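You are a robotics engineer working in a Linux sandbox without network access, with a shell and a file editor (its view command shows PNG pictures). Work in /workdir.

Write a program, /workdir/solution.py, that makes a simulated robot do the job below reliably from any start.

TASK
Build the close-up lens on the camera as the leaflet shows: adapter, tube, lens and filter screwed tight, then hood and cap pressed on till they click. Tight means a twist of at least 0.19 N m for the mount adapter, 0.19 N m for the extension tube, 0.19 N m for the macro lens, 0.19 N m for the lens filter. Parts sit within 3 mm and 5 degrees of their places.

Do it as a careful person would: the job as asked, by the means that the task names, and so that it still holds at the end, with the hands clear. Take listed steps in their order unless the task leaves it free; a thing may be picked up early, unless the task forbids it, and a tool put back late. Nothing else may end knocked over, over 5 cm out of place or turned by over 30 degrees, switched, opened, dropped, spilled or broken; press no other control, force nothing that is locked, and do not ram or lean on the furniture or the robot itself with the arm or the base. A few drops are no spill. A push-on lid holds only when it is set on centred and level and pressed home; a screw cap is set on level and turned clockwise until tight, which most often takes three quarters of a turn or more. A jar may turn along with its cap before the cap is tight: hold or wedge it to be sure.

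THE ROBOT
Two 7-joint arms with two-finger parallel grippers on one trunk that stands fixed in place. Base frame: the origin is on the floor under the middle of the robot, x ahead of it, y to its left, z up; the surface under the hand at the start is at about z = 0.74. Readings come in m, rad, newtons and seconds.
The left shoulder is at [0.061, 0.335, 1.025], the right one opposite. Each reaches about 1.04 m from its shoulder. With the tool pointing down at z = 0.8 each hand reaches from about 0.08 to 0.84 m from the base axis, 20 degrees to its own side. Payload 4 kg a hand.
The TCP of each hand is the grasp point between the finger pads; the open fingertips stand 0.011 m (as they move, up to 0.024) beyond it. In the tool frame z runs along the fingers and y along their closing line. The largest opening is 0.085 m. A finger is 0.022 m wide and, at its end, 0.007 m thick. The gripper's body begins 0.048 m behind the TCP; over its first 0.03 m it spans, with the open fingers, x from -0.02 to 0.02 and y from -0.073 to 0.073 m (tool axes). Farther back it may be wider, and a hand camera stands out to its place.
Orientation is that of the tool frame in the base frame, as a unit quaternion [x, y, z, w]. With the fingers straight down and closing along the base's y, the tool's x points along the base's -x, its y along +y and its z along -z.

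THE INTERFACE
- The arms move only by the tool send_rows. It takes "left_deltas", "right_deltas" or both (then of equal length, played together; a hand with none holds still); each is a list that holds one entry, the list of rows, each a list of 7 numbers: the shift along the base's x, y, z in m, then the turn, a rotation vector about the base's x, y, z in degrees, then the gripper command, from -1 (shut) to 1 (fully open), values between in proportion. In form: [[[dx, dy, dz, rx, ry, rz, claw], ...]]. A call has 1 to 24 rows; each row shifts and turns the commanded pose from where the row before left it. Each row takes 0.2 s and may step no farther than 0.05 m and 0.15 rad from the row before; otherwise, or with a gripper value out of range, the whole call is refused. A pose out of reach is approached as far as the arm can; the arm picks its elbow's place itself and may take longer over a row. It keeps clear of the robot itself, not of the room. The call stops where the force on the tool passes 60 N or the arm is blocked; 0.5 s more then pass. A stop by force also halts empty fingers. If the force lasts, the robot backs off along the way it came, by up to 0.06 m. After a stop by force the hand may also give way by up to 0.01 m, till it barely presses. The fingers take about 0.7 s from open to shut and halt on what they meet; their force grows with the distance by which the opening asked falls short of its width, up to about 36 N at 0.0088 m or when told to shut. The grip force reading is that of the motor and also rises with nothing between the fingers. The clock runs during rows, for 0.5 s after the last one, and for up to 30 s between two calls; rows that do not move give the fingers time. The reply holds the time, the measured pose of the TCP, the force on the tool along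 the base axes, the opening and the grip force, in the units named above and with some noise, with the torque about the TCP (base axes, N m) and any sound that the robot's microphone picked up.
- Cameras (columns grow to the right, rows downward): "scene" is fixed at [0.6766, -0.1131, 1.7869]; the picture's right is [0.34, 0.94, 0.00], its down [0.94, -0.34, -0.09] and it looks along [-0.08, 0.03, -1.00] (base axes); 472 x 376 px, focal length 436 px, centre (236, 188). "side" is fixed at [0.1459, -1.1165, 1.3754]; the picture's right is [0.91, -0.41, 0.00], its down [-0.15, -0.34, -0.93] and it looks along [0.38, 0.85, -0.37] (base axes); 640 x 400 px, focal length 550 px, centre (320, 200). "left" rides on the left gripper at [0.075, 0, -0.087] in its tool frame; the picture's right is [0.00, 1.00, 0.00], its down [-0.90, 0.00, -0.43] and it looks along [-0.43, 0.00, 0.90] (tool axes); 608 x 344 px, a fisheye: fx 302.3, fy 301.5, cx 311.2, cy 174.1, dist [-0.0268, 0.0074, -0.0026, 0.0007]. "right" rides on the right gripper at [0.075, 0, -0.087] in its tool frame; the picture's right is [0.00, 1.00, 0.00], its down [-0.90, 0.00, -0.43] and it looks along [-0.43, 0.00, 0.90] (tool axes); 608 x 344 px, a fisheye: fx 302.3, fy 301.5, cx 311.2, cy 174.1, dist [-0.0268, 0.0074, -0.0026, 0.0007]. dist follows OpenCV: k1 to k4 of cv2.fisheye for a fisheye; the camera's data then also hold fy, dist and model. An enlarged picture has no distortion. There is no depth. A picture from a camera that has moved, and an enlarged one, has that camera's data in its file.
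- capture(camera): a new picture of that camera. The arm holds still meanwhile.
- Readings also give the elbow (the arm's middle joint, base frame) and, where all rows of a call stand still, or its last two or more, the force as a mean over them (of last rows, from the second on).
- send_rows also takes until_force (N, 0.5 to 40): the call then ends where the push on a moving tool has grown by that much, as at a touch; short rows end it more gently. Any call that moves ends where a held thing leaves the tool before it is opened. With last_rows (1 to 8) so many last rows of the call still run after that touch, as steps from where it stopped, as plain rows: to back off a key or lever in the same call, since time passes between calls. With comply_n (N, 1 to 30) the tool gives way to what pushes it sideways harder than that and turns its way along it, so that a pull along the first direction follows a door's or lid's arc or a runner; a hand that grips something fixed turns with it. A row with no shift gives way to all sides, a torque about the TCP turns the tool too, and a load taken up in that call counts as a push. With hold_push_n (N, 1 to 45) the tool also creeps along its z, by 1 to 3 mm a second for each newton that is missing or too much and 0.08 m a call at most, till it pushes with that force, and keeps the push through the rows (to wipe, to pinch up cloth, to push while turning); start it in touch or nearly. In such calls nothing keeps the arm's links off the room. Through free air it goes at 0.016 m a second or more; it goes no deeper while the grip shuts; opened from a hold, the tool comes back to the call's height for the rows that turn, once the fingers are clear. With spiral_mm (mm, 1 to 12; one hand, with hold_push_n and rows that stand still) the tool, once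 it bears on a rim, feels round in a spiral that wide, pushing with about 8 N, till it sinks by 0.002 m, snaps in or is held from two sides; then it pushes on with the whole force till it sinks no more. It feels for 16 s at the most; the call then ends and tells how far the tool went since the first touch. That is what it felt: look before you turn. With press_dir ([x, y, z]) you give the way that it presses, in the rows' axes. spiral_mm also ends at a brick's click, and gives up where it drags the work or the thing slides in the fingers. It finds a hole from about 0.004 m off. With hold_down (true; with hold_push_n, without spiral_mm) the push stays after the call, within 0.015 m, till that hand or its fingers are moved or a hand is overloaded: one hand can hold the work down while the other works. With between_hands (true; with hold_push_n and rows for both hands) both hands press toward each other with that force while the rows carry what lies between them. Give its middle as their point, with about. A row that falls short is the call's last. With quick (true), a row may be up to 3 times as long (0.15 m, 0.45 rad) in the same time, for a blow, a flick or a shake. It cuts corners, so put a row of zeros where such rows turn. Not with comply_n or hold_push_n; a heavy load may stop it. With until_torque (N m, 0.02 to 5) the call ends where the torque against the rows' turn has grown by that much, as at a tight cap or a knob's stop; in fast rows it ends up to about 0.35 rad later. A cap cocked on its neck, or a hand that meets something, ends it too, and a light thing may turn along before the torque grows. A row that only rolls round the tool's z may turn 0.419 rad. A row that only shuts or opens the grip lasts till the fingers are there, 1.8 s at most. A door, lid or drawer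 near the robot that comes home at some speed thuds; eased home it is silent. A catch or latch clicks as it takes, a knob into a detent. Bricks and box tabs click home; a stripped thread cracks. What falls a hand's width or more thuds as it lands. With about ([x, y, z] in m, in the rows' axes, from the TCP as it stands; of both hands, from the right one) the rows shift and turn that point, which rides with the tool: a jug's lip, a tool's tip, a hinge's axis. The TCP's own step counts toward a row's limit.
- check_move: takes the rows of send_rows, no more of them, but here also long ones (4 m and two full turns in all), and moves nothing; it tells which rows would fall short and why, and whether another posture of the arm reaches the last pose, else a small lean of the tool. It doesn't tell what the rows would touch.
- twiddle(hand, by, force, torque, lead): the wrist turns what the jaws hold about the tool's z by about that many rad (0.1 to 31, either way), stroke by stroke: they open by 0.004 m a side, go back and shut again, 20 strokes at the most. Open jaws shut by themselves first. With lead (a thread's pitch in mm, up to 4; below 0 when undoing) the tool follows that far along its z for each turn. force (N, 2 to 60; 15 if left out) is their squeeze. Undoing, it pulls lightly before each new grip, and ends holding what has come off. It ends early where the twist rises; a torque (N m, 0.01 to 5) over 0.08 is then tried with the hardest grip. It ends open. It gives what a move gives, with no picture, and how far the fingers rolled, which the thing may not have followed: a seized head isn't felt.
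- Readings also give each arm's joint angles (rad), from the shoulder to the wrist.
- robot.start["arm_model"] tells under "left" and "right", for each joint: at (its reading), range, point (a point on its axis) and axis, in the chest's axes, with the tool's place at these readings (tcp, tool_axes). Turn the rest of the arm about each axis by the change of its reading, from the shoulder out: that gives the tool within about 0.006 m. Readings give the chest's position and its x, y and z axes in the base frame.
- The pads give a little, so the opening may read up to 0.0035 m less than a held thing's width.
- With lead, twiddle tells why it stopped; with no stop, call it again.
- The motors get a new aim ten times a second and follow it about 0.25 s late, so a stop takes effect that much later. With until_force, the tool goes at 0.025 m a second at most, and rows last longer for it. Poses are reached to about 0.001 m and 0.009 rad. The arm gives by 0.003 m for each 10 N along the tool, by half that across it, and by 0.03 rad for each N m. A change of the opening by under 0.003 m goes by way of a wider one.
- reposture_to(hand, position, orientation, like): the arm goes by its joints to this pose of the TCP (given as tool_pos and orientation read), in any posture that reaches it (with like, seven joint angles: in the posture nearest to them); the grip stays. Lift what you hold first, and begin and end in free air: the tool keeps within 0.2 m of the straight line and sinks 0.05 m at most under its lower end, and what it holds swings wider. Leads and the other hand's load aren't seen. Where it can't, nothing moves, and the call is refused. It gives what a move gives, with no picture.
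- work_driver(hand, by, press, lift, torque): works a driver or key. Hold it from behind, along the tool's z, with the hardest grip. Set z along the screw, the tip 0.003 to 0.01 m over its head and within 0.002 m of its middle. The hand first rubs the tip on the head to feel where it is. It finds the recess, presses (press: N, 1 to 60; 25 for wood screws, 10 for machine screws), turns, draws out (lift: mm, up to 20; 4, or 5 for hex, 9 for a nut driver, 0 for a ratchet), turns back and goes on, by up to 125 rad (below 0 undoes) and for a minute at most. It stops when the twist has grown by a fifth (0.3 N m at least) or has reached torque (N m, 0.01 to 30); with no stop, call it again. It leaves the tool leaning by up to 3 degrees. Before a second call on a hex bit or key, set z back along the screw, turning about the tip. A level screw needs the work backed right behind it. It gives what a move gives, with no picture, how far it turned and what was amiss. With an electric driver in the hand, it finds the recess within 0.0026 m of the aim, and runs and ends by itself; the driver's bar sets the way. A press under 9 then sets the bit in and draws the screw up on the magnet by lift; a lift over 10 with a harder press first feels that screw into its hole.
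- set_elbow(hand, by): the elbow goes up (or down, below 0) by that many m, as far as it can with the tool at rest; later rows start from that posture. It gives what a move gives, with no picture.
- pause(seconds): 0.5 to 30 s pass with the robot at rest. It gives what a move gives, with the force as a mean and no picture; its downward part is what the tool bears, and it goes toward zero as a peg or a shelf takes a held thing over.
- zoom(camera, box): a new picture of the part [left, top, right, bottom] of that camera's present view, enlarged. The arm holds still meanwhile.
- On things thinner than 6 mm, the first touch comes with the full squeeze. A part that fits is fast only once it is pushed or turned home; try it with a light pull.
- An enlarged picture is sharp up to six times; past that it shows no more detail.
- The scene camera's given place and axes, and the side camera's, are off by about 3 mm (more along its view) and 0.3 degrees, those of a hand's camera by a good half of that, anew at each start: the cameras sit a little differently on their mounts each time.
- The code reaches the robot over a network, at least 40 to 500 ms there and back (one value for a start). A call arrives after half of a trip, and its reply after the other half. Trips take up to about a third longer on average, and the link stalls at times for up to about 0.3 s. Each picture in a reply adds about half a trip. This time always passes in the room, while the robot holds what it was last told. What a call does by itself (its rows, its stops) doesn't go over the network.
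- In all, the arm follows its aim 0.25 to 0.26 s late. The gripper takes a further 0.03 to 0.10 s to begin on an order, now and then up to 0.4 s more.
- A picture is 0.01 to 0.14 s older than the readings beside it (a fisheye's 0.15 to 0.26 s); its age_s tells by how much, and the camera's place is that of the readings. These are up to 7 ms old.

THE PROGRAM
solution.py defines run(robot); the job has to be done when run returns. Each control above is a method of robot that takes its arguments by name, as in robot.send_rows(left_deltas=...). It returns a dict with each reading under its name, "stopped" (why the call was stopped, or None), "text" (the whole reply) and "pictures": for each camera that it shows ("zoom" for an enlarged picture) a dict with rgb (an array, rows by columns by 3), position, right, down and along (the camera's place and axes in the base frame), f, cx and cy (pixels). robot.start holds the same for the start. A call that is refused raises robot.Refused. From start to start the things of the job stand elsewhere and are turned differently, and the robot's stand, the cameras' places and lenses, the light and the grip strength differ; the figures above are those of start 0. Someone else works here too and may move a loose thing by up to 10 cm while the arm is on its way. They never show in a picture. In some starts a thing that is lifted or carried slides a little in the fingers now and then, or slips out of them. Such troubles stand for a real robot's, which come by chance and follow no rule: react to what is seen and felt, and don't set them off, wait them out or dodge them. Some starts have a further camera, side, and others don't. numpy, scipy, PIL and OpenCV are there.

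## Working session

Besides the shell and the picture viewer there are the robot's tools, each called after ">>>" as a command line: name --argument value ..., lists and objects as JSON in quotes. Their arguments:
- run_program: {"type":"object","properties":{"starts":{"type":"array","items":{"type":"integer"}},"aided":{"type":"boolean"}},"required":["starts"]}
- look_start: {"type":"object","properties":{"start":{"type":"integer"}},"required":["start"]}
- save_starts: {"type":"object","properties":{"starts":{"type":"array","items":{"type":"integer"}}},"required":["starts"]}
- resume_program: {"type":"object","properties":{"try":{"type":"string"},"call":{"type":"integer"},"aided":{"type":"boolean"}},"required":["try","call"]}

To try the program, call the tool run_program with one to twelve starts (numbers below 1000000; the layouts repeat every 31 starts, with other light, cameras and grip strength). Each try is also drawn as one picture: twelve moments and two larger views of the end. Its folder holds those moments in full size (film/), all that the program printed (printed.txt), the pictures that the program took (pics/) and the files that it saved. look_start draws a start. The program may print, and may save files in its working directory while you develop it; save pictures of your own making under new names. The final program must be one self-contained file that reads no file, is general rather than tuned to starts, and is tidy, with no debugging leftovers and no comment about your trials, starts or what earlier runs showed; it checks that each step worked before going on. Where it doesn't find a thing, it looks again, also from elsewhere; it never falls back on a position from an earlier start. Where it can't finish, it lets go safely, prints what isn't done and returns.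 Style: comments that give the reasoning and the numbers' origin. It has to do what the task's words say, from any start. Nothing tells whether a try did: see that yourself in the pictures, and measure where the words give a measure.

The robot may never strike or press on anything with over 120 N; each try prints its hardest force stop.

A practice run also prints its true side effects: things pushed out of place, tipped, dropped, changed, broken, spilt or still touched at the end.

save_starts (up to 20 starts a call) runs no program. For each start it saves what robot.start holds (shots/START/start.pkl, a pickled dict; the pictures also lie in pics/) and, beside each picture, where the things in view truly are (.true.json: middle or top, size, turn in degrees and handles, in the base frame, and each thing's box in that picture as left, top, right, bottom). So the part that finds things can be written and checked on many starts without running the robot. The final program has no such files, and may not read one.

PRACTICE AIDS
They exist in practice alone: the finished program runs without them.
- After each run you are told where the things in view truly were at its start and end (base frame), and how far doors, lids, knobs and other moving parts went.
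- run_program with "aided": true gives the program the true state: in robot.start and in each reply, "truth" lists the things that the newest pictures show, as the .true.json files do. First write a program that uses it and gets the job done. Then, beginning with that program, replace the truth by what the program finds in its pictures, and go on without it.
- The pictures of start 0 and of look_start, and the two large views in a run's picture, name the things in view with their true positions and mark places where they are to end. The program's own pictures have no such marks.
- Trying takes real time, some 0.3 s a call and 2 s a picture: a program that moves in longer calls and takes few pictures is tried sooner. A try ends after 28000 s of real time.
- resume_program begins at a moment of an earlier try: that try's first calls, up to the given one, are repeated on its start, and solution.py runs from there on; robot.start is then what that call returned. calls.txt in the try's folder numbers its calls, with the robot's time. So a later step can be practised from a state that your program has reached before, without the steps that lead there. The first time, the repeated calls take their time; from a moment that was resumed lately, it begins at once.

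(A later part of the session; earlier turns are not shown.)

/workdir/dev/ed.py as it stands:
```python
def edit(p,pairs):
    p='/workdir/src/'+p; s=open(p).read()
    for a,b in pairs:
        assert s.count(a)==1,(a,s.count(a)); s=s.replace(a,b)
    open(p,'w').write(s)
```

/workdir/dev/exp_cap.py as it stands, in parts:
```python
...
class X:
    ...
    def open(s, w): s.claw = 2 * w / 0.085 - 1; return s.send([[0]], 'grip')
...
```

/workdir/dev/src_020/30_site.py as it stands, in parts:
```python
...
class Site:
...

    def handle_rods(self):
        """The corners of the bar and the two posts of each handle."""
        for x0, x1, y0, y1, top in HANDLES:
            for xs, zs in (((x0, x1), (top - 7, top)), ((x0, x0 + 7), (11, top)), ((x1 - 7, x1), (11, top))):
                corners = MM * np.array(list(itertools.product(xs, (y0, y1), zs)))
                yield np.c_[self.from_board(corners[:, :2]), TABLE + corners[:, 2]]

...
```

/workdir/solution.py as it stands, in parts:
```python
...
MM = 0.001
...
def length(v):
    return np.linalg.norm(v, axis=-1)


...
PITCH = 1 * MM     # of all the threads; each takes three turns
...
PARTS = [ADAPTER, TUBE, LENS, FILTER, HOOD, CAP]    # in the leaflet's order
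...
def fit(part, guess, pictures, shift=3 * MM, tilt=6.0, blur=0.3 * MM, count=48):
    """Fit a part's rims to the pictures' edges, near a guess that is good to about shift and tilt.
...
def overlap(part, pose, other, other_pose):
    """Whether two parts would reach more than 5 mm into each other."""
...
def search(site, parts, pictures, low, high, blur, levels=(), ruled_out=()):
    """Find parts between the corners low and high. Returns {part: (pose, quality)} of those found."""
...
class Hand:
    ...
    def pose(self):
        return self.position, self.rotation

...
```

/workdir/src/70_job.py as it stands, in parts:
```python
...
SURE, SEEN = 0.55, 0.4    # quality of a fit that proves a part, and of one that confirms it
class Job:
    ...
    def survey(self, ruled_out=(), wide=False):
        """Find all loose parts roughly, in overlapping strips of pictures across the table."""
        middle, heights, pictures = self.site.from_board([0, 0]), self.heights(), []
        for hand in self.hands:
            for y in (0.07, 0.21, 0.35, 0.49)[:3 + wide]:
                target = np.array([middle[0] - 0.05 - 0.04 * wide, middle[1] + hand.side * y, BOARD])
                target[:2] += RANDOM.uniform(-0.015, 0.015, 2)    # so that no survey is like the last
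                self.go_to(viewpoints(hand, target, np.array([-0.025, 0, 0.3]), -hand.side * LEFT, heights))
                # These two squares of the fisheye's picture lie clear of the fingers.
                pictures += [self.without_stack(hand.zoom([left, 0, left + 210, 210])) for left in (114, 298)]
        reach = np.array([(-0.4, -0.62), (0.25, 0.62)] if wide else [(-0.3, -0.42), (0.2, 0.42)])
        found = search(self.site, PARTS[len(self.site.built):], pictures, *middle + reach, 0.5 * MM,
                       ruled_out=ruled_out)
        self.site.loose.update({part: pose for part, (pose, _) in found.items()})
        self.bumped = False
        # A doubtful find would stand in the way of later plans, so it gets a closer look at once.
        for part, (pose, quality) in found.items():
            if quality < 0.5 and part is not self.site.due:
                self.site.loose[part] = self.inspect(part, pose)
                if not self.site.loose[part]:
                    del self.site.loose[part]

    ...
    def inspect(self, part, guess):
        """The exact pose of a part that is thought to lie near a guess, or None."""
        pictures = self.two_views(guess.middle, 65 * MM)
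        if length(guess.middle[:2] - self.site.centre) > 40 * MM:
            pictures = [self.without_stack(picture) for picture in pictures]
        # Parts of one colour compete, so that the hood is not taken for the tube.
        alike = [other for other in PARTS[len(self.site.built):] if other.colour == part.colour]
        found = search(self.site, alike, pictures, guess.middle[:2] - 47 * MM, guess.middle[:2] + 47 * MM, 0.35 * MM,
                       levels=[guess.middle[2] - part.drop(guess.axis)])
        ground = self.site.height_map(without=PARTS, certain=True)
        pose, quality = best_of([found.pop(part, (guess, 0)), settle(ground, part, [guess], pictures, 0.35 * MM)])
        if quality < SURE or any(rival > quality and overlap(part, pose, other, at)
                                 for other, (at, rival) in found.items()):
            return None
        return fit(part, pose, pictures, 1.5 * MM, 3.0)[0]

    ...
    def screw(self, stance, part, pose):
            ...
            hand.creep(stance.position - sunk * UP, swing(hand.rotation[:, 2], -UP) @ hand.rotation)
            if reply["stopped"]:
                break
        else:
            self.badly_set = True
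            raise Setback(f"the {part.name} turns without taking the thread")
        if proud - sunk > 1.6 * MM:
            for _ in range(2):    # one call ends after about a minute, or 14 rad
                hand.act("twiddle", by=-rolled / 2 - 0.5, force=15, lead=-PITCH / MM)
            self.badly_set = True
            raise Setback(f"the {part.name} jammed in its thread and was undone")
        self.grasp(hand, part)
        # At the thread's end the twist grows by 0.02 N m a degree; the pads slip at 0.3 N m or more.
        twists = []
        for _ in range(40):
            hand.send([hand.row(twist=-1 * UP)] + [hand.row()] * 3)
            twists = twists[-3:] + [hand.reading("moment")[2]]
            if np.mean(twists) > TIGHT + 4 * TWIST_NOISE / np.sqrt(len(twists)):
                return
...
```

```bash
cd /workdir; for s in 1 7 10 12; do echo == $s; grep -E "twiddle|BUILT|! pick|make_room|deliveries|locate ->|heard" runs/022_start$s/log.txt | sed 's/F \[.*d  / /; s/.force.: 15, //' | cut -c1-210; done
```

```text
== 1
 143.7  = locate -> (750.3 -220.3 760.7 tilt 0.4 az -26) TRUE [ 751 -221  760] tilt 0 50s
 165.1   = deliveries  right adapter (-3.6 -0.3 18.1 tilt 173.7 az 4) [0.409 0.   ]  -> (0.3166 stack (645.3 -119.2 803.7 tilt 0.0 az 0) [29: St(right c0.3 p[ 647 -119  822] tilt6 roll203 o74)]) TRUE [ 751 -220
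 196.3  = locate -> (645.1 -119.8 804.1 tilt 0.2 az 34) TRUE [ 646 -120  804] tilt 0 6s
 246.5      . r twiddle {'by': 7, 'torque': 0.25, 'lead': 1.0} [ 645.2 -119.   822.6] t0.8   fingers rolled=6.999
 281.5      . r twiddle {'by': 7, 'torque': 0.25, 'lead': 1.0} [ 645.7 -120.3  821. ] t0.7   fingers rolled=6.999
 311.6      . r twiddle {'by': 7, 'torque': 0.25, 'lead': 1.0} [ 646.2 -120.5  820.6] t0.5  the twist at the wrist rose to the torque asked for fingers rolled=4.555
 365.1      . r twiddle {'by': -9.776499999999999, 'lead': -1.0} [ 645.4 -118.2  821.4] t0.6   fingers rolled=-9.774
 419.1      . r twiddle {'by': -9.776499999999999, 'lead': -1.0} [ 644.6 -118.9  824. ] t0.7   fingers rolled=-9.774
 434.8  = locate -> (645.2 -119.4 803.7 tilt 0.2 az 79) TRUE [ 646 -120  804] tilt 0 5s
 459.2  ! pick_up Bump('the right hand met something')
 538.2  = locate -> (644.1 -119.2 804.0 tilt 0.3 az 171) TRUE [ 645 -120  804] tilt 0 3s
 585.8      . r twiddle {'by': 7, 'torque': 0.25, 'lead': 1.0} [ 645.4 -120.3  822.3] t0.8   fingers rolled=6.999
 620.7      . r twiddle {'by': 7, 'torque': 0.25, 'lead': 1.0} [ 645.4 -120.4  820.6] t0.3   fingers rolled=6.999
 661.0      . r twiddle {'by': 7, 'torque': 0.25, 'lead': 1.0} [ 645.7 -120.1  819.9] t0.4  the twist at the wrist rose to the torque asked for fingers rolled=5.445
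 688.0   = locate -> (645.1 -119.0 800.9 tilt 0.3 az 81) TRUE [ 646 -119  801] tilt 0 5s
 688.0  BUILT adapter
 704.9  = locate -> (635.4 -255.2 767.6 tilt 0.0 az 12) TRUE [ 636 -256  767] tilt 0 8s
 729.8   = deliveries  right tube (0.4 -1.0 9.6 tilt 179.5 az 23) [0.409 0.   ]  -> (0.5258 stack (645.1 -119.0 824.7 tilt 0.0 az 0) [29: St(right c0.5 p[ 645 -120  834] tilt1 roll200 o68)]) TRUE [ 637 -256  83
 760.1  = locate -> (645.1 -119.3 824.4 tilt 0.2 az 27) TRUE [ 646 -120  825] tilt 0 7s
 810.1      . r twiddle {'by': 7, 'torque': 0.25, 'lead': 1.0} [ 645.1 -119.5  842.2] t0.5   fingers rolled=6.999
 845.7      . r twiddle {'by': 7, 'torque': 0.25, 'lead': 1.0} [ 644.8 -120.2  842.2] t0.5   fingers rolled=6.999
 876.8      . r twiddle {'by': 7, 'torque': 0.25, 'lead': 1.0} [ 646.  -120.9  840.8] t0.5  the twist at the wrist rose to the torque asked for fingers rolled=4.573
 931.7      . r twiddle {'by': -9.785499999999999, 'lead': -1.0} [ 646.1 -120.4  843.4] t0.3   fingers rolled=-9.791
 984.8      . r twiddle {'by': -9.785499999999999, 'lead': -1.0} [ 646.  -120.   849.9] t0.8  it has come off its thread and is still held fingers rolled=-9.791
1000.5  = locate -> (644.9 -119.7 824.5 tilt 0.2 az 47) TRUE [ 646 -120  825] tilt 0 7s
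1025.7  ! pick_up Bump('the right hand met something')
1104.5  = locate -> (644.3 -118.5 825.0 tilt 0.1 az -6) TRUE [ 645 -119  825] tilt 0 7s
1155.2      . r twiddle {'by': 7, 'torque': 0.25, 'lead': 1.0} [ 645.4 -119.2  844.4] t0.6   fingers rolled=6.999
1190.6      . r twiddle {'by': 7, 'torque': 0.25, 'lead': 1.0} [ 645.5 -119.4  842.6] t0.4   fingers rolled=6.999
1222.3      . r twiddle {'by': 7, 'torque': 0.25, 'lead': 1.0} [ 645.7 -121.   840.3] t0.2  the twist at the wrist rose to the torque asked for fingers rolled=4.573
1243.3   = locate -> (644.6 -119.4 821.8 tilt 0.3 az 26) TRUE [ 645 -120  822] tilt 0 6s
1243.3  BUILT tube
== 7
 126.2  = locate -> (636.5 -74.0 761.6 tilt 1.1 az -104) TRUE [635 -75 760] tilt 0 50s
 146.3   = deliveries  right adapter (-0.3 1.3 18.3 tilt 179.1 az 17) [0.411 0.   ]  -> (0.6466 stack (647.3 30.6 803.7 tilt 0.0 az 0) [30: St(right c0.6 p[646  31 822] tilt1 roll141 o74)]) TRUE [635 -74 826] t
 176.5  = locate -> (646.9 29.2 802.9 tilt 0.0 az 128) TRUE [646  30 804] tilt 0 4s
 222.6      . l twiddle {'by': 7, 'torque': 0.25, 'lead': 1.0} [646.5  30.3 820.7] t0.4   fingers rolled=6.999
 257.0      . l twiddle {'by': 7, 'torque': 0.25, 'lead': 1.0} [646.8  31.3 819.9] t0.2   fingers rolled=6.999
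 295.1      . l twiddle {'by': 7, 'torque': 0.25, 'lead': 1.0} [646.6  30.  819.7] t0.4  the twist at the wrist rose to the torque asked for fingers rolled=4.573
 353.4      . l twiddle {'by': -9.785499999999999, 'lead': -1.0} [644.9  30.2 821.4] t0.1   fingers rolled=-9.791
 417.1      . l twiddle {'by': -9.785499999999999, 'lead': -1.0} [645.1  30.8 823.2] t0.2   fingers rolled=-9.774
 429.9  = locate -> (646.0 30.4 804.4 tilt 0.7 az -172) TRUE [645  30 804] tilt 0 4s
 447.7  ! pick_up Bump('the left hand met something')
 515.7  = locate -> (646.4 28.9 804.1 tilt 0.2 az -175) TRUE [646  29 804] tilt 0 5s
 562.7      . l twiddle {'by': 7, 'torque': 0.25, 'lead': 1.0} [645.7  29.7 822.3] t0.8   fingers rolled=6.999
 596.8      . l twiddle {'by': 7, 'torque': 0.25, 'lead': 1.0} [645.7  29.8 820.8] t0.3   fingers rolled=6.999
 636.2      . l twiddle {'by': 7, 'torque': 0.25, 'lead': 1.0} [646.2  30.6 820.3] t0.3  the twist at the wrist rose to the torque asked for fingers rolled=5.027
 655.4   = locate -> (646.8 29.8 800.8 tilt 0.2 az -102) TRUE [646  30 801] tilt 0 4s
 655.4  BUILT adapter
 668.8  = locate -> (514.4 173.0 762.4 tilt 21.2 az -179) TRUE [514 173 762] tilt 21 7s
 693.3   = deliveries  left tube (3.0 0.4 14.4 tilt 165.5 az 176) [0.411 0.   ]  -> (0.7236 stack (646.8 29.8 824.7 tilt 0.0 az 0) [19: St(left c0.7 p[646  29 839] tilt14 roll60 o68)]) TRUE [515 174 829] tilt 2
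 721.5  = locate -> (646.8 29.2 824.4 tilt 0.2 az -143) TRUE [646  29 825] tilt 0 7s
 771.2      . l twiddle {'by': 7, 'torque': 0.25, 'lead': 1.0} [646.6  29.8 842.3] t0.4   fingers rolled=6.999
 806.2      . l twiddle {'by': 7, 'torque': 0.25, 'lead': 1.0} [647.   30.1 841.5] t0.1   fingers rolled=6.999
 845.5      . l twiddle {'by': 7, 'torque': 0.25, 'lead': 1.0} [646.8  28.9 840.3] t0.5  the twist at the wrist rose to the torque asked for fingers rolled=4.573
 912.8      . l twiddle {'by': -9.785499999999999, 'lead': -1.0} [645.8  29.6 843.2] t0.4   fingers rolled=-9.791
 971.3      . l twiddle {'by': -9.785499999999999, 'lead': -1.0} [645.9  30.3 844.6] t0.8   fingers rolled=-9.791
 985.5  = locate -> (646.7 30.1 824.7 tilt 0.3 az -50) TRUE [646  30 825] tilt 0 7s
1005.4  ! pick_up Bump('the left hand met something')
1240.8  = locate -> (645.5 29.7 824.9 tilt 0.6 az -117) TRUE [645  29 825] tilt 0 94s
1290.8      . l twiddle {'by': 7, 'torque': 0.25, 'lead': 1.0} [645.1  29.1 842.2] t0.5   fingers rolled=6.999
1326.0      . l twiddle {'by': 7, 'torque': 0.25, 'lead': 1.0} [644.3  29.4 841.9] t0.6   fingers rolled=6.999
1367.3      . l twiddle {'by': 7, 'torque': 0.25, 'lead': 1.0} [645.5  30.  841.5] t0.7  the twist at the wrist rose to the torque asked for fingers rolled=5.027
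1388.5   = locate -> (647.2 29.1 821.3 tilt 0.2 az -83) TRUE [647  29 822] tilt 0 7s
1388.5  BUILT tube
== 10
 130.8  = locate -> (500.1 -233.0 750.0 tilt 0.5 az 10) TRUE [ 500 -232  749] tilt 0 48s
 148.2   = deliveries  right adapter (-0.0 0.7 18.2 tilt 179.5 az -180) [0.41 0.  ]  -> (0.02678 stack (646.0 -70.8 803.7 tilt 0.0 az 0) [30: St(right c0.0 p[646 -70 822] tilt1 roll204 o74)]) TRUE [ 498 -233  8
 174.7  = locate -> (646.1 -70.2 804.2 tilt 0.1 az 29) TRUE [646 -69 804] tilt 0 5s
 223.4      . r twiddle {'by': 7, 'torque': 0.25, 'lead': 1.0} [646.1 -69.9 820.7] t0.3   fingers rolled=6.999
 257.6      . r twiddle {'by': 7, 'torque': 0.25, 'lead': 1.0} [646.2 -69.8 820.4] t0.5   fingers rolled=6.999
 287.4      . r twiddle {'by': 7, 'torque': 0.25, 'lead': 1.0} [646.3 -70.1 818.9] t0.3  the twist at the wrist rose to the torque asked for fingers rolled=4.398
 316.2      . r twiddle {'by': -5.8188, 'lead': -1.0} [645.9 -69.5 819.6] t0.3   fingers rolled=-5.812
 355.4      . r twiddle {'by': -5.8188, 'lead': -1.0} [645.7 -69.9 821.5] t1.2   fingers rolled=-5.812
 369.1  = locate -> (645.1 -71.0 802.8 tilt 0.3 az 86) TRUE [645 -70 802] tilt 0 4s
 391.0  ! pick_up Bump('the right hand met something')
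 576.9  = locate -> (548.1 -51.1 805.8 tilt 173.2 az 155) TRUE [645 -70 802] tilt 0 67s
 576.9   > make_room  adapter (548.1 -51.1 805.8 tilt 173.2 az 155)
 593.8    = locate -> (548.9 -51.9 782.3 tilt 0.0 az 179) TRUE [549 -51 782] tilt 0 7s
 593.8     > make_room  lens (548.9 -51.9 782.3 tilt 0.0 az 179)
 615.7      = locate -> (536.8 -150.0 758.7 tilt 0.2 az 91) TRUE [ 537 -149  758] tilt 0 2s
 642.5   = deliveries  left cap (0.1 0.4 17.9 tilt 179.3 az 63) [0.41 0.  ]  -> (5.037 table (409.9 0.0 747.0 tilt 0.0 az 0) [30: St(left c0.0 p[410   0 765] tilt1 roll63 o74)]) TRUE [ 535 -149  824] tilt 1 
 842.8  = locate -> (645.3 -71.5 802.6 tilt 0.2 az 115) TRUE [645 -70 802] tilt 0 109s
 888.7      . r twiddle {'by': 7, 'torque': 0.25, 'lead': 1.0} [645.6 -70.3 820.9] t0.3   fingers rolled=6.999
 918.6      . r twiddle {'by': 7, 'torque': 0.25, 'lead': 1.0} [645.8 -70.  821.2] t0.3  the twist at the wrist rose to the torque asked for fingers rolled=4.363
 941.3   = locate -> (645.7 -71.2 800.9 tilt 0.1 az 93) TRUE [646 -70 801] tilt 0 4s
 941.3  BUILT adapter
 953.9  = locate -> (759.7 -172.7 767.5 tilt 0.4 az -20) TRUE [ 760 -172  767] tilt 0 8s
 979.1   = deliveries  right tube (0.2 1.0 15.3 tilt 173.1 az 3) [ 0.455 -0.16 ]  -> (0.3436 stack (645.7 -71.2 824.7 tilt 0.0 az 0) [29: St(right c0.3 p[644 -70 840] tilt7 roll208 o68)]) TRUE [ 761 -173  832] 
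1006.8  = locate -> (645.3 -71.2 824.3 tilt 0.5 az 9) TRUE [646 -70 825] tilt 0 7s
1057.9      . r twiddle {'by': 7, 'torque': 0.25, 'lead': 1.0} [645.7 -70.2 842.9] t0.8   fingers rolled=6.999
1093.2      . r twiddle {'by': 7, 'torque': 0.25, 'lead': 1.0} [646.1 -70.6 841.2] t0.3   fingers rolled=6.999
1123.8      . r twiddle {'by': 7, 'torque': 0.25, 'lead': 1.0} [646.  -70.1 841.3] t0.4  the twist at the wrist rose to the torque asked for fingers rolled=4.398
1160.8      . r twiddle {'by': -5.8188, 'lead': -1.0} [645.3 -69.6 841.6] t0.4   fingers rolled=-5.812
1201.4      . r twiddle {'by': -5.8188, 'lead': -1.0} [645.3 -70.1 842.8] t1.3   fingers rolled=-5.812
1214.4  = locate -> (645.1 -70.8 823.3 tilt 0.4 az -1) TRUE [645 -70 824] tilt 0 7s
1236.0  ! pick_up Bump('the right hand met something')
1471.4  = locate -> (645.5 -71.6 823.2 tilt 0.1 az 39) TRUE [645 -71 824] tilt 0 89s
1522.6      . r twiddle {'by': 7, 'torque': 0.25, 'lead': 1.0} [646.  -70.7 842.7] t0.5   fingers rolled=6.999
1552.9      . r twiddle {'by': 7, 'torque': 0.25, 'lead': 1.0} [645.6 -70.1 841.3] t0.6  the twist at the wrist rose to the torque asked for fingers rolled=4.189
1574.2   = locate -> (646.3 -71.6 821.9 tilt 0.2 az 128) TRUE [646 -70 822] tilt 0 7s
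1574.2  BUILT tube
== 12
 134.7  = locate -> (466.5 -48.2 756.5 tilt 19.1 az 177) TRUE [467 -47 756] tilt 20 49s
 161.5   = deliveries  left adapter (1.6 0.4 16.9 tilt 178.9 az 124) [0.405 0.   ]  -> (0.5546 stack (595.7 78.8 803.7 tilt 0.0 az 0) [29: St(left c0.6 p[597  79 821] tilt1 roll56 o74)]) TRUE [460 -56 823] tilt
 191.9  = locate -> (596.1 80.0 804.4 tilt 1.1 az 174) TRUE [597  80 804] tilt 0 4s
 238.5      . l twiddle {'by': 7, 'torque': 0.25, 'lead': 1.0} [595.5  79.2 821.5] t0.6   fingers rolled=6.999
 273.0      . l twiddle {'by': 7, 'torque': 0.25, 'lead': 1.0} [595.3  79.5 819.6] t0.5   fingers rolled=6.999
 311.5      . l twiddle {'by': 7, 'torque': 0.25, 'lead': 1.0} [595.9  80.1 820. ] t0.6  the twist at the wrist rose to the torque asked for fingers rolled=4.73
 340.4      . l twiddle {'by': -5.9184, 'lead': -1.0} [596.   80.  820.1] t0.5   fingers rolled=-5.917
 376.9      . l twiddle {'by': -5.9184, 'lead': -1.0} [596.1  79.  821.4] t0.8   fingers rolled=-5.917
 390.1  = locate -> (595.2 79.4 802.9 tilt 0.2 az 62) TRUE [596  80 802] tilt 0 4s
 408.2  ! pick_up Bump('the left hand met something')
 591.6  = locate -> (594.3 79.7 803.2 tilt 0.1 az 42) TRUE [595  80 802] tilt 0 62s
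 638.2      . l twiddle {'by': 7, 'torque': 0.25, 'lead': 1.0} [595.8  80.5 820.8] t0.8   fingers rolled=6.999
 668.1      . l twiddle {'by': 7, 'torque': 0.25, 'lead': 1.0} [595.4  79.7 819.9] t0.3  the twist at the wrist rose to the torque asked for fingers rolled=4.573
 687.8   = locate -> (594.9 79.9 801.2 tilt 0.3 az 7) TRUE [596  81 801] tilt 0 3s
 687.8  BUILT adapter
 700.6  = locate -> (741.6 326.6 759.6 tilt 8.6 az 0) TRUE [743 327 759] tilt 9 7s
 722.3   = deliveries  left tube (-0.6 0.1 15.5 tilt 172.7 az -4) [0.404 0.   ]  -> (0.3636 stack (594.9 79.9 824.7 tilt 0.0 az 0) [29: St(left c0.4 p[594  80 840] tilt7 roll210 o68)]) TRUE [743 326 824] tilt 9
 750.8  = locate -> (594.8 80.6 825.0 tilt 0.2 az 174) TRUE [595  81 825] tilt 0 7s
 801.7      . l twiddle {'by': 7, 'torque': 0.25, 'lead': 1.0} [595.7  80.9 843. ] t0.3   fingers rolled=6.999
 836.9      . l twiddle {'by': 7, 'torque': 0.25, 'lead': 1.0} [595.7  80.9 841.6] t0.2   fingers rolled=6.999
 876.1      . l twiddle {'by': 7, 'torque': 0.25, 'lead': 1.0} [596.   80.2 839.4] t0.6  the twist at the wrist rose to the torque asked for fingers rolled=4.712
 912.9      . l twiddle {'by': -5.913, 'lead': -1.0} [595.7  80.2 841.2] t0.2   fingers rolled=-5.917
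 950.2      . l twiddle {'by': -5.913, 'lead': -1.0} [595.2  79.6 842.8] t0.6   fingers rolled=-5.917
 963.5  = locate -> (594.2 79.2 824.0 tilt 0.8 az 19) TRUE [595  80 824] tilt 0 6s
 985.9  ! pick_up Bump('the left hand met something')
1257.0  = locate -> (594.6 79.0 823.6 tilt 0.5 az 15) TRUE [595  80 824] tilt 0 97s
1305.1      . l twiddle {'by': 7, 'torque': 0.25, 'lead': 1.0} [595.4  79.7 841.9] t0.3   fingers rolled=6.999
1335.7      . l twiddle {'by': 7, 'torque': 0.25, 'lead': 1.0} [595.5  79.7 840.2] t0.3  the twist at the wrist rose to the torque asked for fingers rolled=4.555
1370.4   = locate -> (594.8 79.7 822.0 tilt 0.6 az 25) TRUE [596  80 822] tilt 0 6s
1370.4  BUILT tube
```

```bash
cd /workdir && awk '$1>391 && $1<850' runs/022_start10/log.txt | grep -v go_to | grep -v " \. [lr] " | grep -v best_of | cut -c1-200 | head -120
```

```text
 393.3  > survey 
 420.8   = search  [adapter..6] [pic36..12] [ 0.35  -0.491] [0.85  0.349] 0.0005 -> {cap:((537.0 -150.1 758.6 tilt 2.3 az 32) 0.7303), filter:((524.5 203.1 755.2 tilt 25.7 az 179) 0.648), tube:((759.5
 420.8         cap (537.0 -150.1 758.6 tilt 2.3 az 32) 0.73 TRUE [ 537 -149  758] tilt 0
 420.8         filter (524.5 203.1 755.2 tilt 25.7 az 179) 0.65 TRUE [524 204 755] tilt 26
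 420.8         tube (759.5 -173.5 767.2 tilt 0.4 az 12) 0.62 TRUE [ 760 -172  767] tilt 0
 420.8         lens (549.1 -52.0 784.1 tilt 0.4 az -21) 0.81 TRUE [549 -51 782] tilt 0
 420.8         hood (752.3 131.0 765.1 tilt 0.4 az 168) 0.77 TRUE [752 131 766] tilt 0
 420.8         adapter (607.3 -58.9 785.6 tilt 91.2 az 180) 0.52 TRUE [645 -70 802] tilt 0
 420.8  > locate  adapter
 420.8   > inspect  adapter (607.3 -58.9 785.6 tilt 91.2 az 180)
 460.3    = search  [adapter] [pic48, pic49] [ 0.56  -0.106] [ 0.654 -0.012] 0.00035 -> {adapter:((552.7 -46.0 763.1 tilt 13.2 az -105) 0.4327)}  3s
 460.3          adapter (552.7 -46.0 763.1 tilt 13.2 az -105) 0.43 TRUE [645 -70 802] tilt 0
 460.3    = settle  adapter [(607.3 -58.9 785.6 tilt 91.2 az 180)] [pic48, pic49] 0.00035 -> ((609.3 -59.7 785.9 tilt 97.4 az -179) 0.1312) TRUE [645 -70 802] tilt 0 
 479.7   = search  [adapter..6] [pic50, pic51] [ 0.487 -0.179] [0.727 0.061] 0.0005 -> {cap:((537.2 -149.4 759.8 tilt 1.7 az -25) 0.6494), tube:((638.7 -45.7 814.1 tilt 78.8 az -91) 0.318), lens:((549
 479.7         cap (537.2 -149.4 759.8 tilt 1.7 az -25) 0.65 TRUE [ 537 -149  758] tilt 0
 479.7         tube (638.7 -45.7 814.1 tilt 78.8 az -91) 0.32 TRUE [ 760 -172  767] tilt 0
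 479.7         lens (549.1 -51.8 783.1 tilt 0.7 az -13) 0.73 TRUE [549 -51 782] tilt 0
 479.7         hood (643.0 -77.8 826.4 tilt 70.8 az -96) 0.35 TRUE [752 131 766] tilt 0
 479.7         adapter (679.3 -39.6 817.0 tilt 79.7 az 1) 0.39 TRUE [645 -70 802] tilt 0
 479.7   > inspect  adapter (679.3 -39.6 817.0 tilt 79.7 az 1)
 506.0    = search  [adapter] [pic52, pic53] [ 0.632 -0.087] [0.726 0.007] 0.00035 -> {adapter:((645.0 -71.3 803.0 tilt 0.4 az 112) 0.3292)}  2s
 506.0          adapter (645.0 -71.3 803.0 tilt 0.4 az 112) 0.33 TRUE [645 -70 802] tilt 0
 506.0    = settle  adapter [(679.3 -39.6 817.0 tilt 79.7 az 1)] [pic52, pic53] 0.00035 -> ((677.7 -37.5 822.5 tilt 78.9 az -1) 0.2567) TRUE [645 -70 802] tilt 0 
 506.0   > survey  [(adapter, array([ 0.679, -0.04 ,  0.817]))]
 537.4    = search  [adapter..6] [pic54..12] [ 0.35  -0.491] [0.85  0.349] 0.0005 -> {cap:((537.0 -150.1 758.1 tilt 3.7 az 114) 0.7402), filter:((524.4 203.3 755.1 tilt 25.7 az 179) 0.6518), tube:((75
 537.4          cap (537.0 -150.1 758.1 tilt 3.7 az 114) 0.74 TRUE [ 537 -149  758] tilt 0
 537.4          filter (524.4 203.3 755.1 tilt 25.7 az 179) 0.65 TRUE [524 204 755] tilt 26
 537.4          tube (759.2 -173.4 767.9 tilt 0.6 az 0) 0.63 TRUE [ 760 -172  767] tilt 0
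 537.4          lens (549.1 -51.8 784.8 tilt 0.5 az -81) 0.83 TRUE [549 -51 782] tilt 0
 537.4          hood (752.2 131.1 765.0 tilt 0.2 az -172) 0.81 TRUE [752 131 766] tilt 0
 537.4          adapter (603.8 -59.8 784.5 tilt 95.9 az -180) 0.58 TRUE [645 -70 802] tilt 0
 537.4   > inspect  adapter (603.8 -59.8 784.5 tilt 95.9 az -180)
 576.9    = search  [adapter] [pic66, pic67] [ 0.557 -0.107] [ 0.651 -0.013] 0.00035 -> {adapter:((548.0 -51.2 805.7 tilt 173.7 az 153) 0.5558)}  3s
 576.9          adapter (548.0 -51.2 805.7 tilt 173.7 az 153) 0.56 TRUE [645 -70 802] tilt 0
 576.9    = settle  adapter [(603.8 -59.8 784.5 tilt 95.9 az -180)] [pic66, pic67] 0.00035 -> ((606.4 -60.8 785.0 tilt 90.8 az -177) 0.2112) TRUE [645 -70 802] tilt 0 
 576.9    = fit adapter (548.0 -51.2 805.7 tilt 173.7 az 153) [pic66, pic67] 0.0015 3 -> ((548.1 -51.1 805.8 tilt 173.2 az 155) 0.5288) TRUE [645 -70 802] tilt 0 
 576.9   = inspect -> (548.1 -51.1 805.8 tilt 173.2 az 155) TRUE [645 -70 802] tilt 0 3s
 576.9  = locate -> (548.1 -51.1 805.8 tilt 173.2 az 155) TRUE [645 -70 802] tilt 0 67s
 576.9  > pick_up  adapter (548.1 -51.1 805.8 tilt 173.2 az 155)
 576.9   = pickups  [left, right] adapter (548.1 -51.1 805.8 tilt 173.2 az 155)  [0.41 0.  ] [1: St(right c1.1 p[645 -71 820] tilt0 roll114 o74)] -> [] TRUE [645 -70 802] tilt 0 4s
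 576.9   > make_room  adapter (548.1 -51.1 805.8 tilt 173.2 az 155)
 576.9    > locate  lens
 576.9     > inspect  lens (549.1 -51.8 784.8 tilt 0.5 az -81)
 593.8      = search  [tube, lens, hood] [pic68, pic69] [ 0.502 -0.099] [ 0.596 -0.005] 0.00035 -> {lens:((548.9 -51.9 782.3 tilt 0.0 az 145) 0.8945)}  5s
 593.8            lens (548.9 -51.9 782.3 tilt 0.0 az 145) 0.89 TRUE [549 -51 782] tilt 0
 593.8      = settle  lens [(549.1 -51.8 784.8 tilt 0.5 az -81)] [pic68, pic69] 0.00035 -> ((548.9 -51.9 782.3 tilt 0.0 az 111) 0.8947) TRUE [549 -51 782] tilt 0 
 593.8      = fit lens (548.9 -51.9 782.3 tilt 0.0 az 111) [pic68, pic69] 0.0015 3 -> ((548.9 -51.9 782.3 tilt 0.0 az 179) 0.8681) TRUE [549 -51 782] tilt 0 
 593.8     = inspect -> (548.9 -51.9 782.3 tilt 0.0 az 179) TRUE [549 -51 782] tilt 0 7s
 593.8    = locate -> (548.9 -51.9 782.3 tilt 0.0 az 179) TRUE [549 -51 782] tilt 0 7s
 593.8    > pick_up  lens (548.9 -51.9 782.3 tilt 0.0 az 179)
 593.8     = pickups  [left, right] lens (548.9 -51.9 782.3 tilt 0.0 az 179)  [0.41 0.  ] [1: St(right c1.1 p[645 -71 820] tilt0 roll114 o74)] -> [] TRUE [549 -51 782] tilt 0 4s
 593.8     > make_room  lens (548.9 -51.9 782.3 tilt 0.0 az 179)
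 593.8      > locate  cap
 593.8       > inspect  cap (537.0 -150.1 758.1 tilt 3.7 az 114)
 615.7        = search  [cap] [pic70, pic71] [ 0.49  -0.197] [ 0.584 -0.103] 0.00035 -> {cap:((536.8 -150.0 758.7 tilt 0.1 az 82) 0.9059)}  
 615.7              cap (536.8 -150.0 758.7 tilt 0.1 az 82) 0.91 TRUE [ 537 -149  758] tilt 0
 615.7        = settle  cap [(537.0 -150.1 758.1 tilt 3.7 az 114)] [pic70, pic71] 0.00035 -> ((536.8 -150.0 758.7 tilt 0.1 az 87) 0.9052) TRUE [ 537 -149  758] tilt 0 
 615.7        = fit cap (536.8 -150.0 758.7 tilt 0.1 az 82) [pic70, pic71] 0.0015 3 -> ((536.8 -150.0 758.7 tilt 0.2 az 91) 0.8798) TRUE [ 537 -149  758] tilt 0 
 615.7       = inspect -> (536.8 -150.0 758.7 tilt 0.2 az 91) TRUE [ 537 -149  758] tilt 0 2s
 615.7      = locate -> (536.8 -150.0 758.7 tilt 0.2 az 91) TRUE [ 537 -149  758] tilt 0 2s
 615.7      > pick_up  cap (536.8 -150.0 758.7 tilt 0.2 az 91)
 615.7       = pickups  [left, right] cap (536.8 -150.0 758.7 tilt 0.2 az 91)  [0.41 0.  ] [1: St(right c1.1 p[645 -71 820] tilt0 roll114 o74)] -> [32: St(left c6.5 p[ 537 -150  776] tilt0 roll135 o74
 631.5       > approach  St(left c6.5 p[ 537 -150  776] tilt0 roll135 o74) cap (536.8 -150.0 758.7 tilt 0.2 az 91)
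 631.5        = fit cap (536.8 -150.0 758.7 tilt 0.2 az 91) [pic72] [0.002, 0.002, 0.0003] 1 -> ((536.8 -149.2 758.2 tilt 0.5 az 93) 0.8797) TRUE [ 537 -149  758] tilt 0 
 635.5        = fit cap (536.8 -149.2 758.2 tilt 0.5 az 93) [pic73] [0.002, 0.002, 0.0003] 1 -> ((536.8 -149.1 757.9 tilt 0.2 az 103) 0.8818) TRUE [ 537 -149  758] tilt 0 
 637.1       = approach -> (536.8 -149.1 757.9 tilt 0.2 az 103) TRUE [ 537 -149  758] tilt 0 
 642.5  > deliver  left
 642.5   > measure_grip  left
 642.5    = fit cap (534.9 -149.2 824.2 tilt 0.2 az 103) [pic74] 0.002 4 -> ((535.0 -149.0 823.9 tilt 0.6 az 173) 0.7616) TRUE [ 535 -149  824] tilt 1 
 642.5   = measure_grip -> True  
 642.5   = deliveries  left cap (0.1 0.4 17.9 tilt 179.3 az 63) [0.41 0.  ]  -> (5.037 table (409.9 0.0 747.0 tilt 0.0 az 0) [30: St(left c0.0 p[410   0 765] tilt1 roll63 o74)]) TRUE [ 535 -149  824] 
 646.8   > set_down  St(left c0.0 p[410   0 765] tilt1 roll63 o74) (409.9 0.0 747.0 tilt 0.0 az 0)
 657.1  > locate  adapter
 657.1   > inspect  adapter (548.1 -51.1 805.8 tilt 173.2 az 155)
 673.0    = search  [adapter] [pic75, pic76] [ 0.501 -0.098] [ 0.595 -0.004] 0.00035 -> {adapter:((548.9 -49.4 802.8 tilt 177.8 az -80) 0.4835)}  3s
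 673.0          adapter (548.9 -49.4 802.8 tilt 177.8 az -80) 0.48 TRUE [645 -70 802] tilt 0
 673.0    = settle  adapter [(548.1 -51.1 805.8 tilt 173.2 az 155)] [pic75, pic76] 0.00035 -> ((549.0 -49.4 802.7 tilt 178.0 az -116) 0.4649) TRUE [645 -70 802] tilt 0 
 686.6   = search  [adapter..6] [pic77, pic78] [ 0.428 -0.171] [0.668 0.069] 0.0005 -> {cap:((412.7 -0.8 753.6 tilt 3.1 az -137) 0.4537), tube:((639.8 -47.3 817.1 tilt 78.6 az -88) 0.372), lens:((548.
 686.6         cap (412.7 -0.8 753.6 tilt 3.1 az -137) 0.45 TRUE [410   0 747] tilt 0
 686.6         tube (639.8 -47.3 817.1 tilt 78.6 az -88) 0.37 TRUE [ 760 -172  767] tilt 0
 686.6         lens (548.8 -52.1 782.8 tilt 0.2 az 152) 0.76 TRUE [549 -51 782] tilt 0
 686.6         hood (592.4 -70.3 817.1 tilt 98.9 az 179) 0.37 TRUE [752 131 766] tilt 0
 686.6   > survey  []
 728.7    = search  [adapter..6] [pic79..12] [ 0.35  -0.491] [0.85  0.349] 0.0005 -> {cap:((410.6 -1.4 747.4 tilt 0.6 az 7) 0.6955), filter:((524.2 203.2 754.5 tilt 25.4 az 180) 0.6393), tube:((759.6 
 728.7          cap (410.6 -1.4 747.4 tilt 0.6 az 7) 0.70 TRUE [410   0 747] tilt 0
 728.7          filter (524.2 203.2 754.5 tilt 25.4 az 180) 0.64 TRUE [524 204 755] tilt 26
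 728.7          tube (759.6 -173.6 767.2 tilt 0.4 az 21) 0.64 TRUE [ 760 -172  767] tilt 0
 728.7          lens (549.1 -51.7 783.0 tilt 0.6 az 151) 0.74 TRUE [549 -51 782] tilt 0
 728.7          hood (751.9 130.7 765.5 tilt 0.1 az -177) 0.79 TRUE [752 131 766] tilt 0
 728.7          adapter (858.6 -29.7 760.5 tilt 123.2 az -179) 0.41 TRUE [645 -70 802] tilt 0
 728.7   > inspect  adapter (858.6 -29.7 760.5 tilt 123.2 az -179)
 770.3    = search  [adapter] [pic91, pic92] [ 0.812 -0.077] [0.906 0.017] 0.00035 -> {adapter:((838.8 -24.0 768.9 tilt 74.2 az 1) 0.4048)}  2s
 770.3          adapter (838.8 -24.0 768.9 tilt 74.2 az 1) 0.40 TRUE [645 -70 802] tilt 0
 770.3    = settle  adapter [(858.6 -29.7 760.5 tilt 123.2 az -179)] [pic91, pic92] 0.00035 -> ((857.0 -30.9 762.0 tilt 119.9 az 179) 0.2673) TRUE [645 -70 802] tilt 0 
 770.3   > survey  [(adapter, array([ 0.859, -0.03 ,  0.761]))]
 803.1    = search  [adapter..6] [pic93..12] [ 0.35  -0.491] [0.85  0.349] 0.0005 -> {cap:((410.4 -1.5 747.0 tilt 0.9 az -0) 0.683), filter:((524.2 203.2 754.7 tilt 25.7 az 179) 0.6492), tube:((759.4 
 803.1          cap (410.4 -1.5 747.0 tilt 0.9 az -0) 0.68 TRUE [410   0 747] tilt 0
 803.1          filter (524.2 203.2 754.7 tilt 25.7 az 179) 0.65 TRUE [524 204 755] tilt 26
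 803.1          tube (759.4 -173.7 767.6 tilt 0.8 az 13) 0.63 TRUE [ 760 -172  767] tilt 0
 803.1          lens (548.8 -52.2 783.1 tilt 1.0 az 46) 0.76 TRUE [549 -51 782] tilt 0
 803.1          hood (752.0 130.9 765.5 tilt 0.2 az 179) 0.81 TRUE [752 131 766] tilt 0
 803.1          adapter (680.8 -82.8 813.9 tilt 112.7 az -179) 0.35 TRUE [645 -70 802] tilt 0
 803.1   > inspect  adapter (680.8 -82.8 813.9 tilt 112.7 az -179)
 842.8    = search  [adapter] [pic105, pic106] [ 0.634 -0.13 ] [ 0.728 -0.036] 0.00035 -> {adapter:((645.3 -71.5 802.5 tilt 0.2 az 120) 0.8337)}  2s
 842.8          adapter (645.3 -71.5 802.5 tilt 0.2 az 120) 0.83 TRUE [645 -70 802] tilt 0
 842.8    = settle  adapter [(680.8 -82.8 813.9 tilt 112.7 az -179)] [pic105, pic106] 0.00035 -> ((678.5 -83.4 815.2 tilt 100.8 az -178) 0.2269) TRUE [645 -70 802] tilt 0 
 842.8    = fit adapter (645.3 -71.5 802.5 tilt 0.2 az 120) [pic105, pic106] 0.0015 3 -> ((645.3 -71.5 802.6 tilt 0.2 az 115) 0.7966) TRUE [645 -70 802] tilt 0 
 842.8   = inspect -> (645.3 -71.5 802.6 tilt 0.2 az 115) TRUE [645 -70 802] tilt 0 3s
 842.8  = locate -> (645.3 -71.5 802.6 tilt 0.2 az 115) TRUE [645 -70 802] tilt 0 109s
 842.8  > fasten  adapter (645.3 -71.5 802.6 tilt 0.2 az 115)
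 842.8   > stand_over  adapter (645.3 -71.5 802.6 tilt 0.2 az 115) 0.00836 0.07
```

```bash
cd /workdir && python3 - <<'E'
import sys; sys.path.insert(0,'dev')
from ed import edit
edit('70_job.py',[
('''lead=-PITCH / MM)
            self.badly_set = True
''','''lead=-PITCH / MM)
'''),
('''        found = search(self.site, PARTS[len(self.site.built):], pictures, *middle + reach, 0.5 * MM,
                       ruled_out=ruled_out)
''','''        # The stack is masked in these pictures, so a part that sits on it could only be found wrongly.
        parts = [part for part in PARTS[len(self.site.built):]
                 if part not in self.site.loose or not self.site.over_mount(self.site.loose[part])]
        found = search(self.site, parts, pictures, *middle + reach, 0.5 * MM, ruled_out=ruled_out)
'''),
('''        if length(guess.middle[:2] - self.site.centre) > 40 * MM:
''','''        if not self.site.over_mount(guess):
'''),
('''        if quality < SURE or any(rival''','''        # So does any known part at that place, since the top of the lens can pass for the adapter.
        found.update({other: fit(other, at, pictures) for other, at in self.site.loose.items()
                      if other not in alike and overlap(part, pose, other, at)})
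        if quality < SURE or any(rival'''),
])
edit('30_site.py',[
('''    def handle_rods(self):''','''    def over_mount(self, pose):
        return length(pose.middle[:2] - self.centre) < 40 * MM

    def handle_rods(self):'''),
])
E
python3 build.py final && cp -r src dev/src_023
python3 - <<'E'
import ast,re,builtins,collections
src=open('/workdir/solution.py').read(); t=ast.parse(src)
print(len(src.splitlines()),'lines; longest',max(map(len,src.splitlines())))
words=collections.Counter(re.findall(r'[A-Za-z_]\w*',src))
defs=[n.name for n in ast.walk(t) if isinstance(n,(ast.FunctionDef,ast.ClassDef))]
stores={n.id for n in ast.walk(t) if isinstance(n,ast.Name) and isinstance(n.ctx,ast.Store)}
loads={n.id for n in ast.walk(t) if isinstance(n,ast.Name) and isinstance(n.ctx,ast.Load)}
attrs_s={n.attr for n in ast.walk(t) if isinstance(n,ast.Attribute) and isinstance(n.ctx,ast.Store)}
attrs_l={n.attr for n in ast.walk(t) if isinstance(n,ast.Attribute) and isinstance(n.ctx,ast.Load)}
args={a.arg for n in ast.walk(t) if isinstance(n,ast.arguments) for a in n.args+n.kwonlyargs+[x for x in (n.vararg,n.kwarg) if x]}
print('unused defs',[d for d in defs if d not in loads|attrs_l])
print('unused names',stores-loads-attrs_l,'attrs',attrs_s-attrs_l)
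print('undefined',loads-stores-set(defs)-args-set(dir(builtins)))
print([l.strip() for l in src.splitlines() if re.search(r'open\(|truth|pickle|start \d|layout|earlier|trial run|debug|TODO|print\(',l)])
E
grep -n "def inspect" -A 22 solution.py
```

```text
1623 lines; longest 119
unused defs ['__init__', '__init__', '__init__', '__init__', '__init__', '__init__', '__init__', '__init__', '__init__']
unused names {'_'} attrs set()
undefined {'np', 'Rotation', 'refusal', 'functools', 'reason', 'contextlib', 'cv2', 'collections', 'setback', 'itertools'}
['print("Setback:", setback)', 'print(f"The {part.name} is on.")', 'print(f"Stopped: {reason}. Not done:", ", ".join(part.name for part in PARTS if part not in built))']
1237:    def inspect(self, part, guess):
1238-        """The exact pose of a part that is thought to lie near a guess, or None."""
1239-        pictures = self.two_views(guess.middle, 65 * MM)
1240-        if not self.site.over_mount(guess):
1241-            pictures = [self.without_stack(picture) for picture in pictures]
1242-        # Parts of one colour compete, so that the hood is not taken for the tube.
1243-        alike = [other for other in PARTS[len(self.site.built):] if other.colour == part.colour]
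1244-        found = search(self.site, alike, pictures, guess.middle[:2] - 47 * MM, guess.middle[:2] + 47 * MM, 0.35 * MM,
1245-                       levels=[guess.middle[2] - part.drop(guess.axis)])
1246-        ground = self.site.height_map(without=PARTS, certain=True)
1247-        pose, quality = best_of([found.pop(part, (guess, 0)), settle(ground, part, [guess], pictures, 0.35 * MM)])
1248-        # So does any known part at that place, since the top of the lens can pass for the adapter.
1249-        found.update({other: fit(other, at, pictures) for other, at in self.site.loose.items()
1250-                      if other not in alike and overlap(part, pose, other, at)})
1251-        if quality < SURE or any(rival > quality and overlap(part, pose, other, at)
1252-                                 for other, (at, rival) in found.items()):
1253-            return None
1254-        return fit(part, pose, pictures, 1.5 * MM, 3.0)[0]
1255-
1256-    def locate(self, part):
1257-        """The exact pose of a part. It is looked for where it was last, then near there, then all
1258-        over the board, on the stack and farther out."""
1259-        loose, ruled_out = self.site.loose, []
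```

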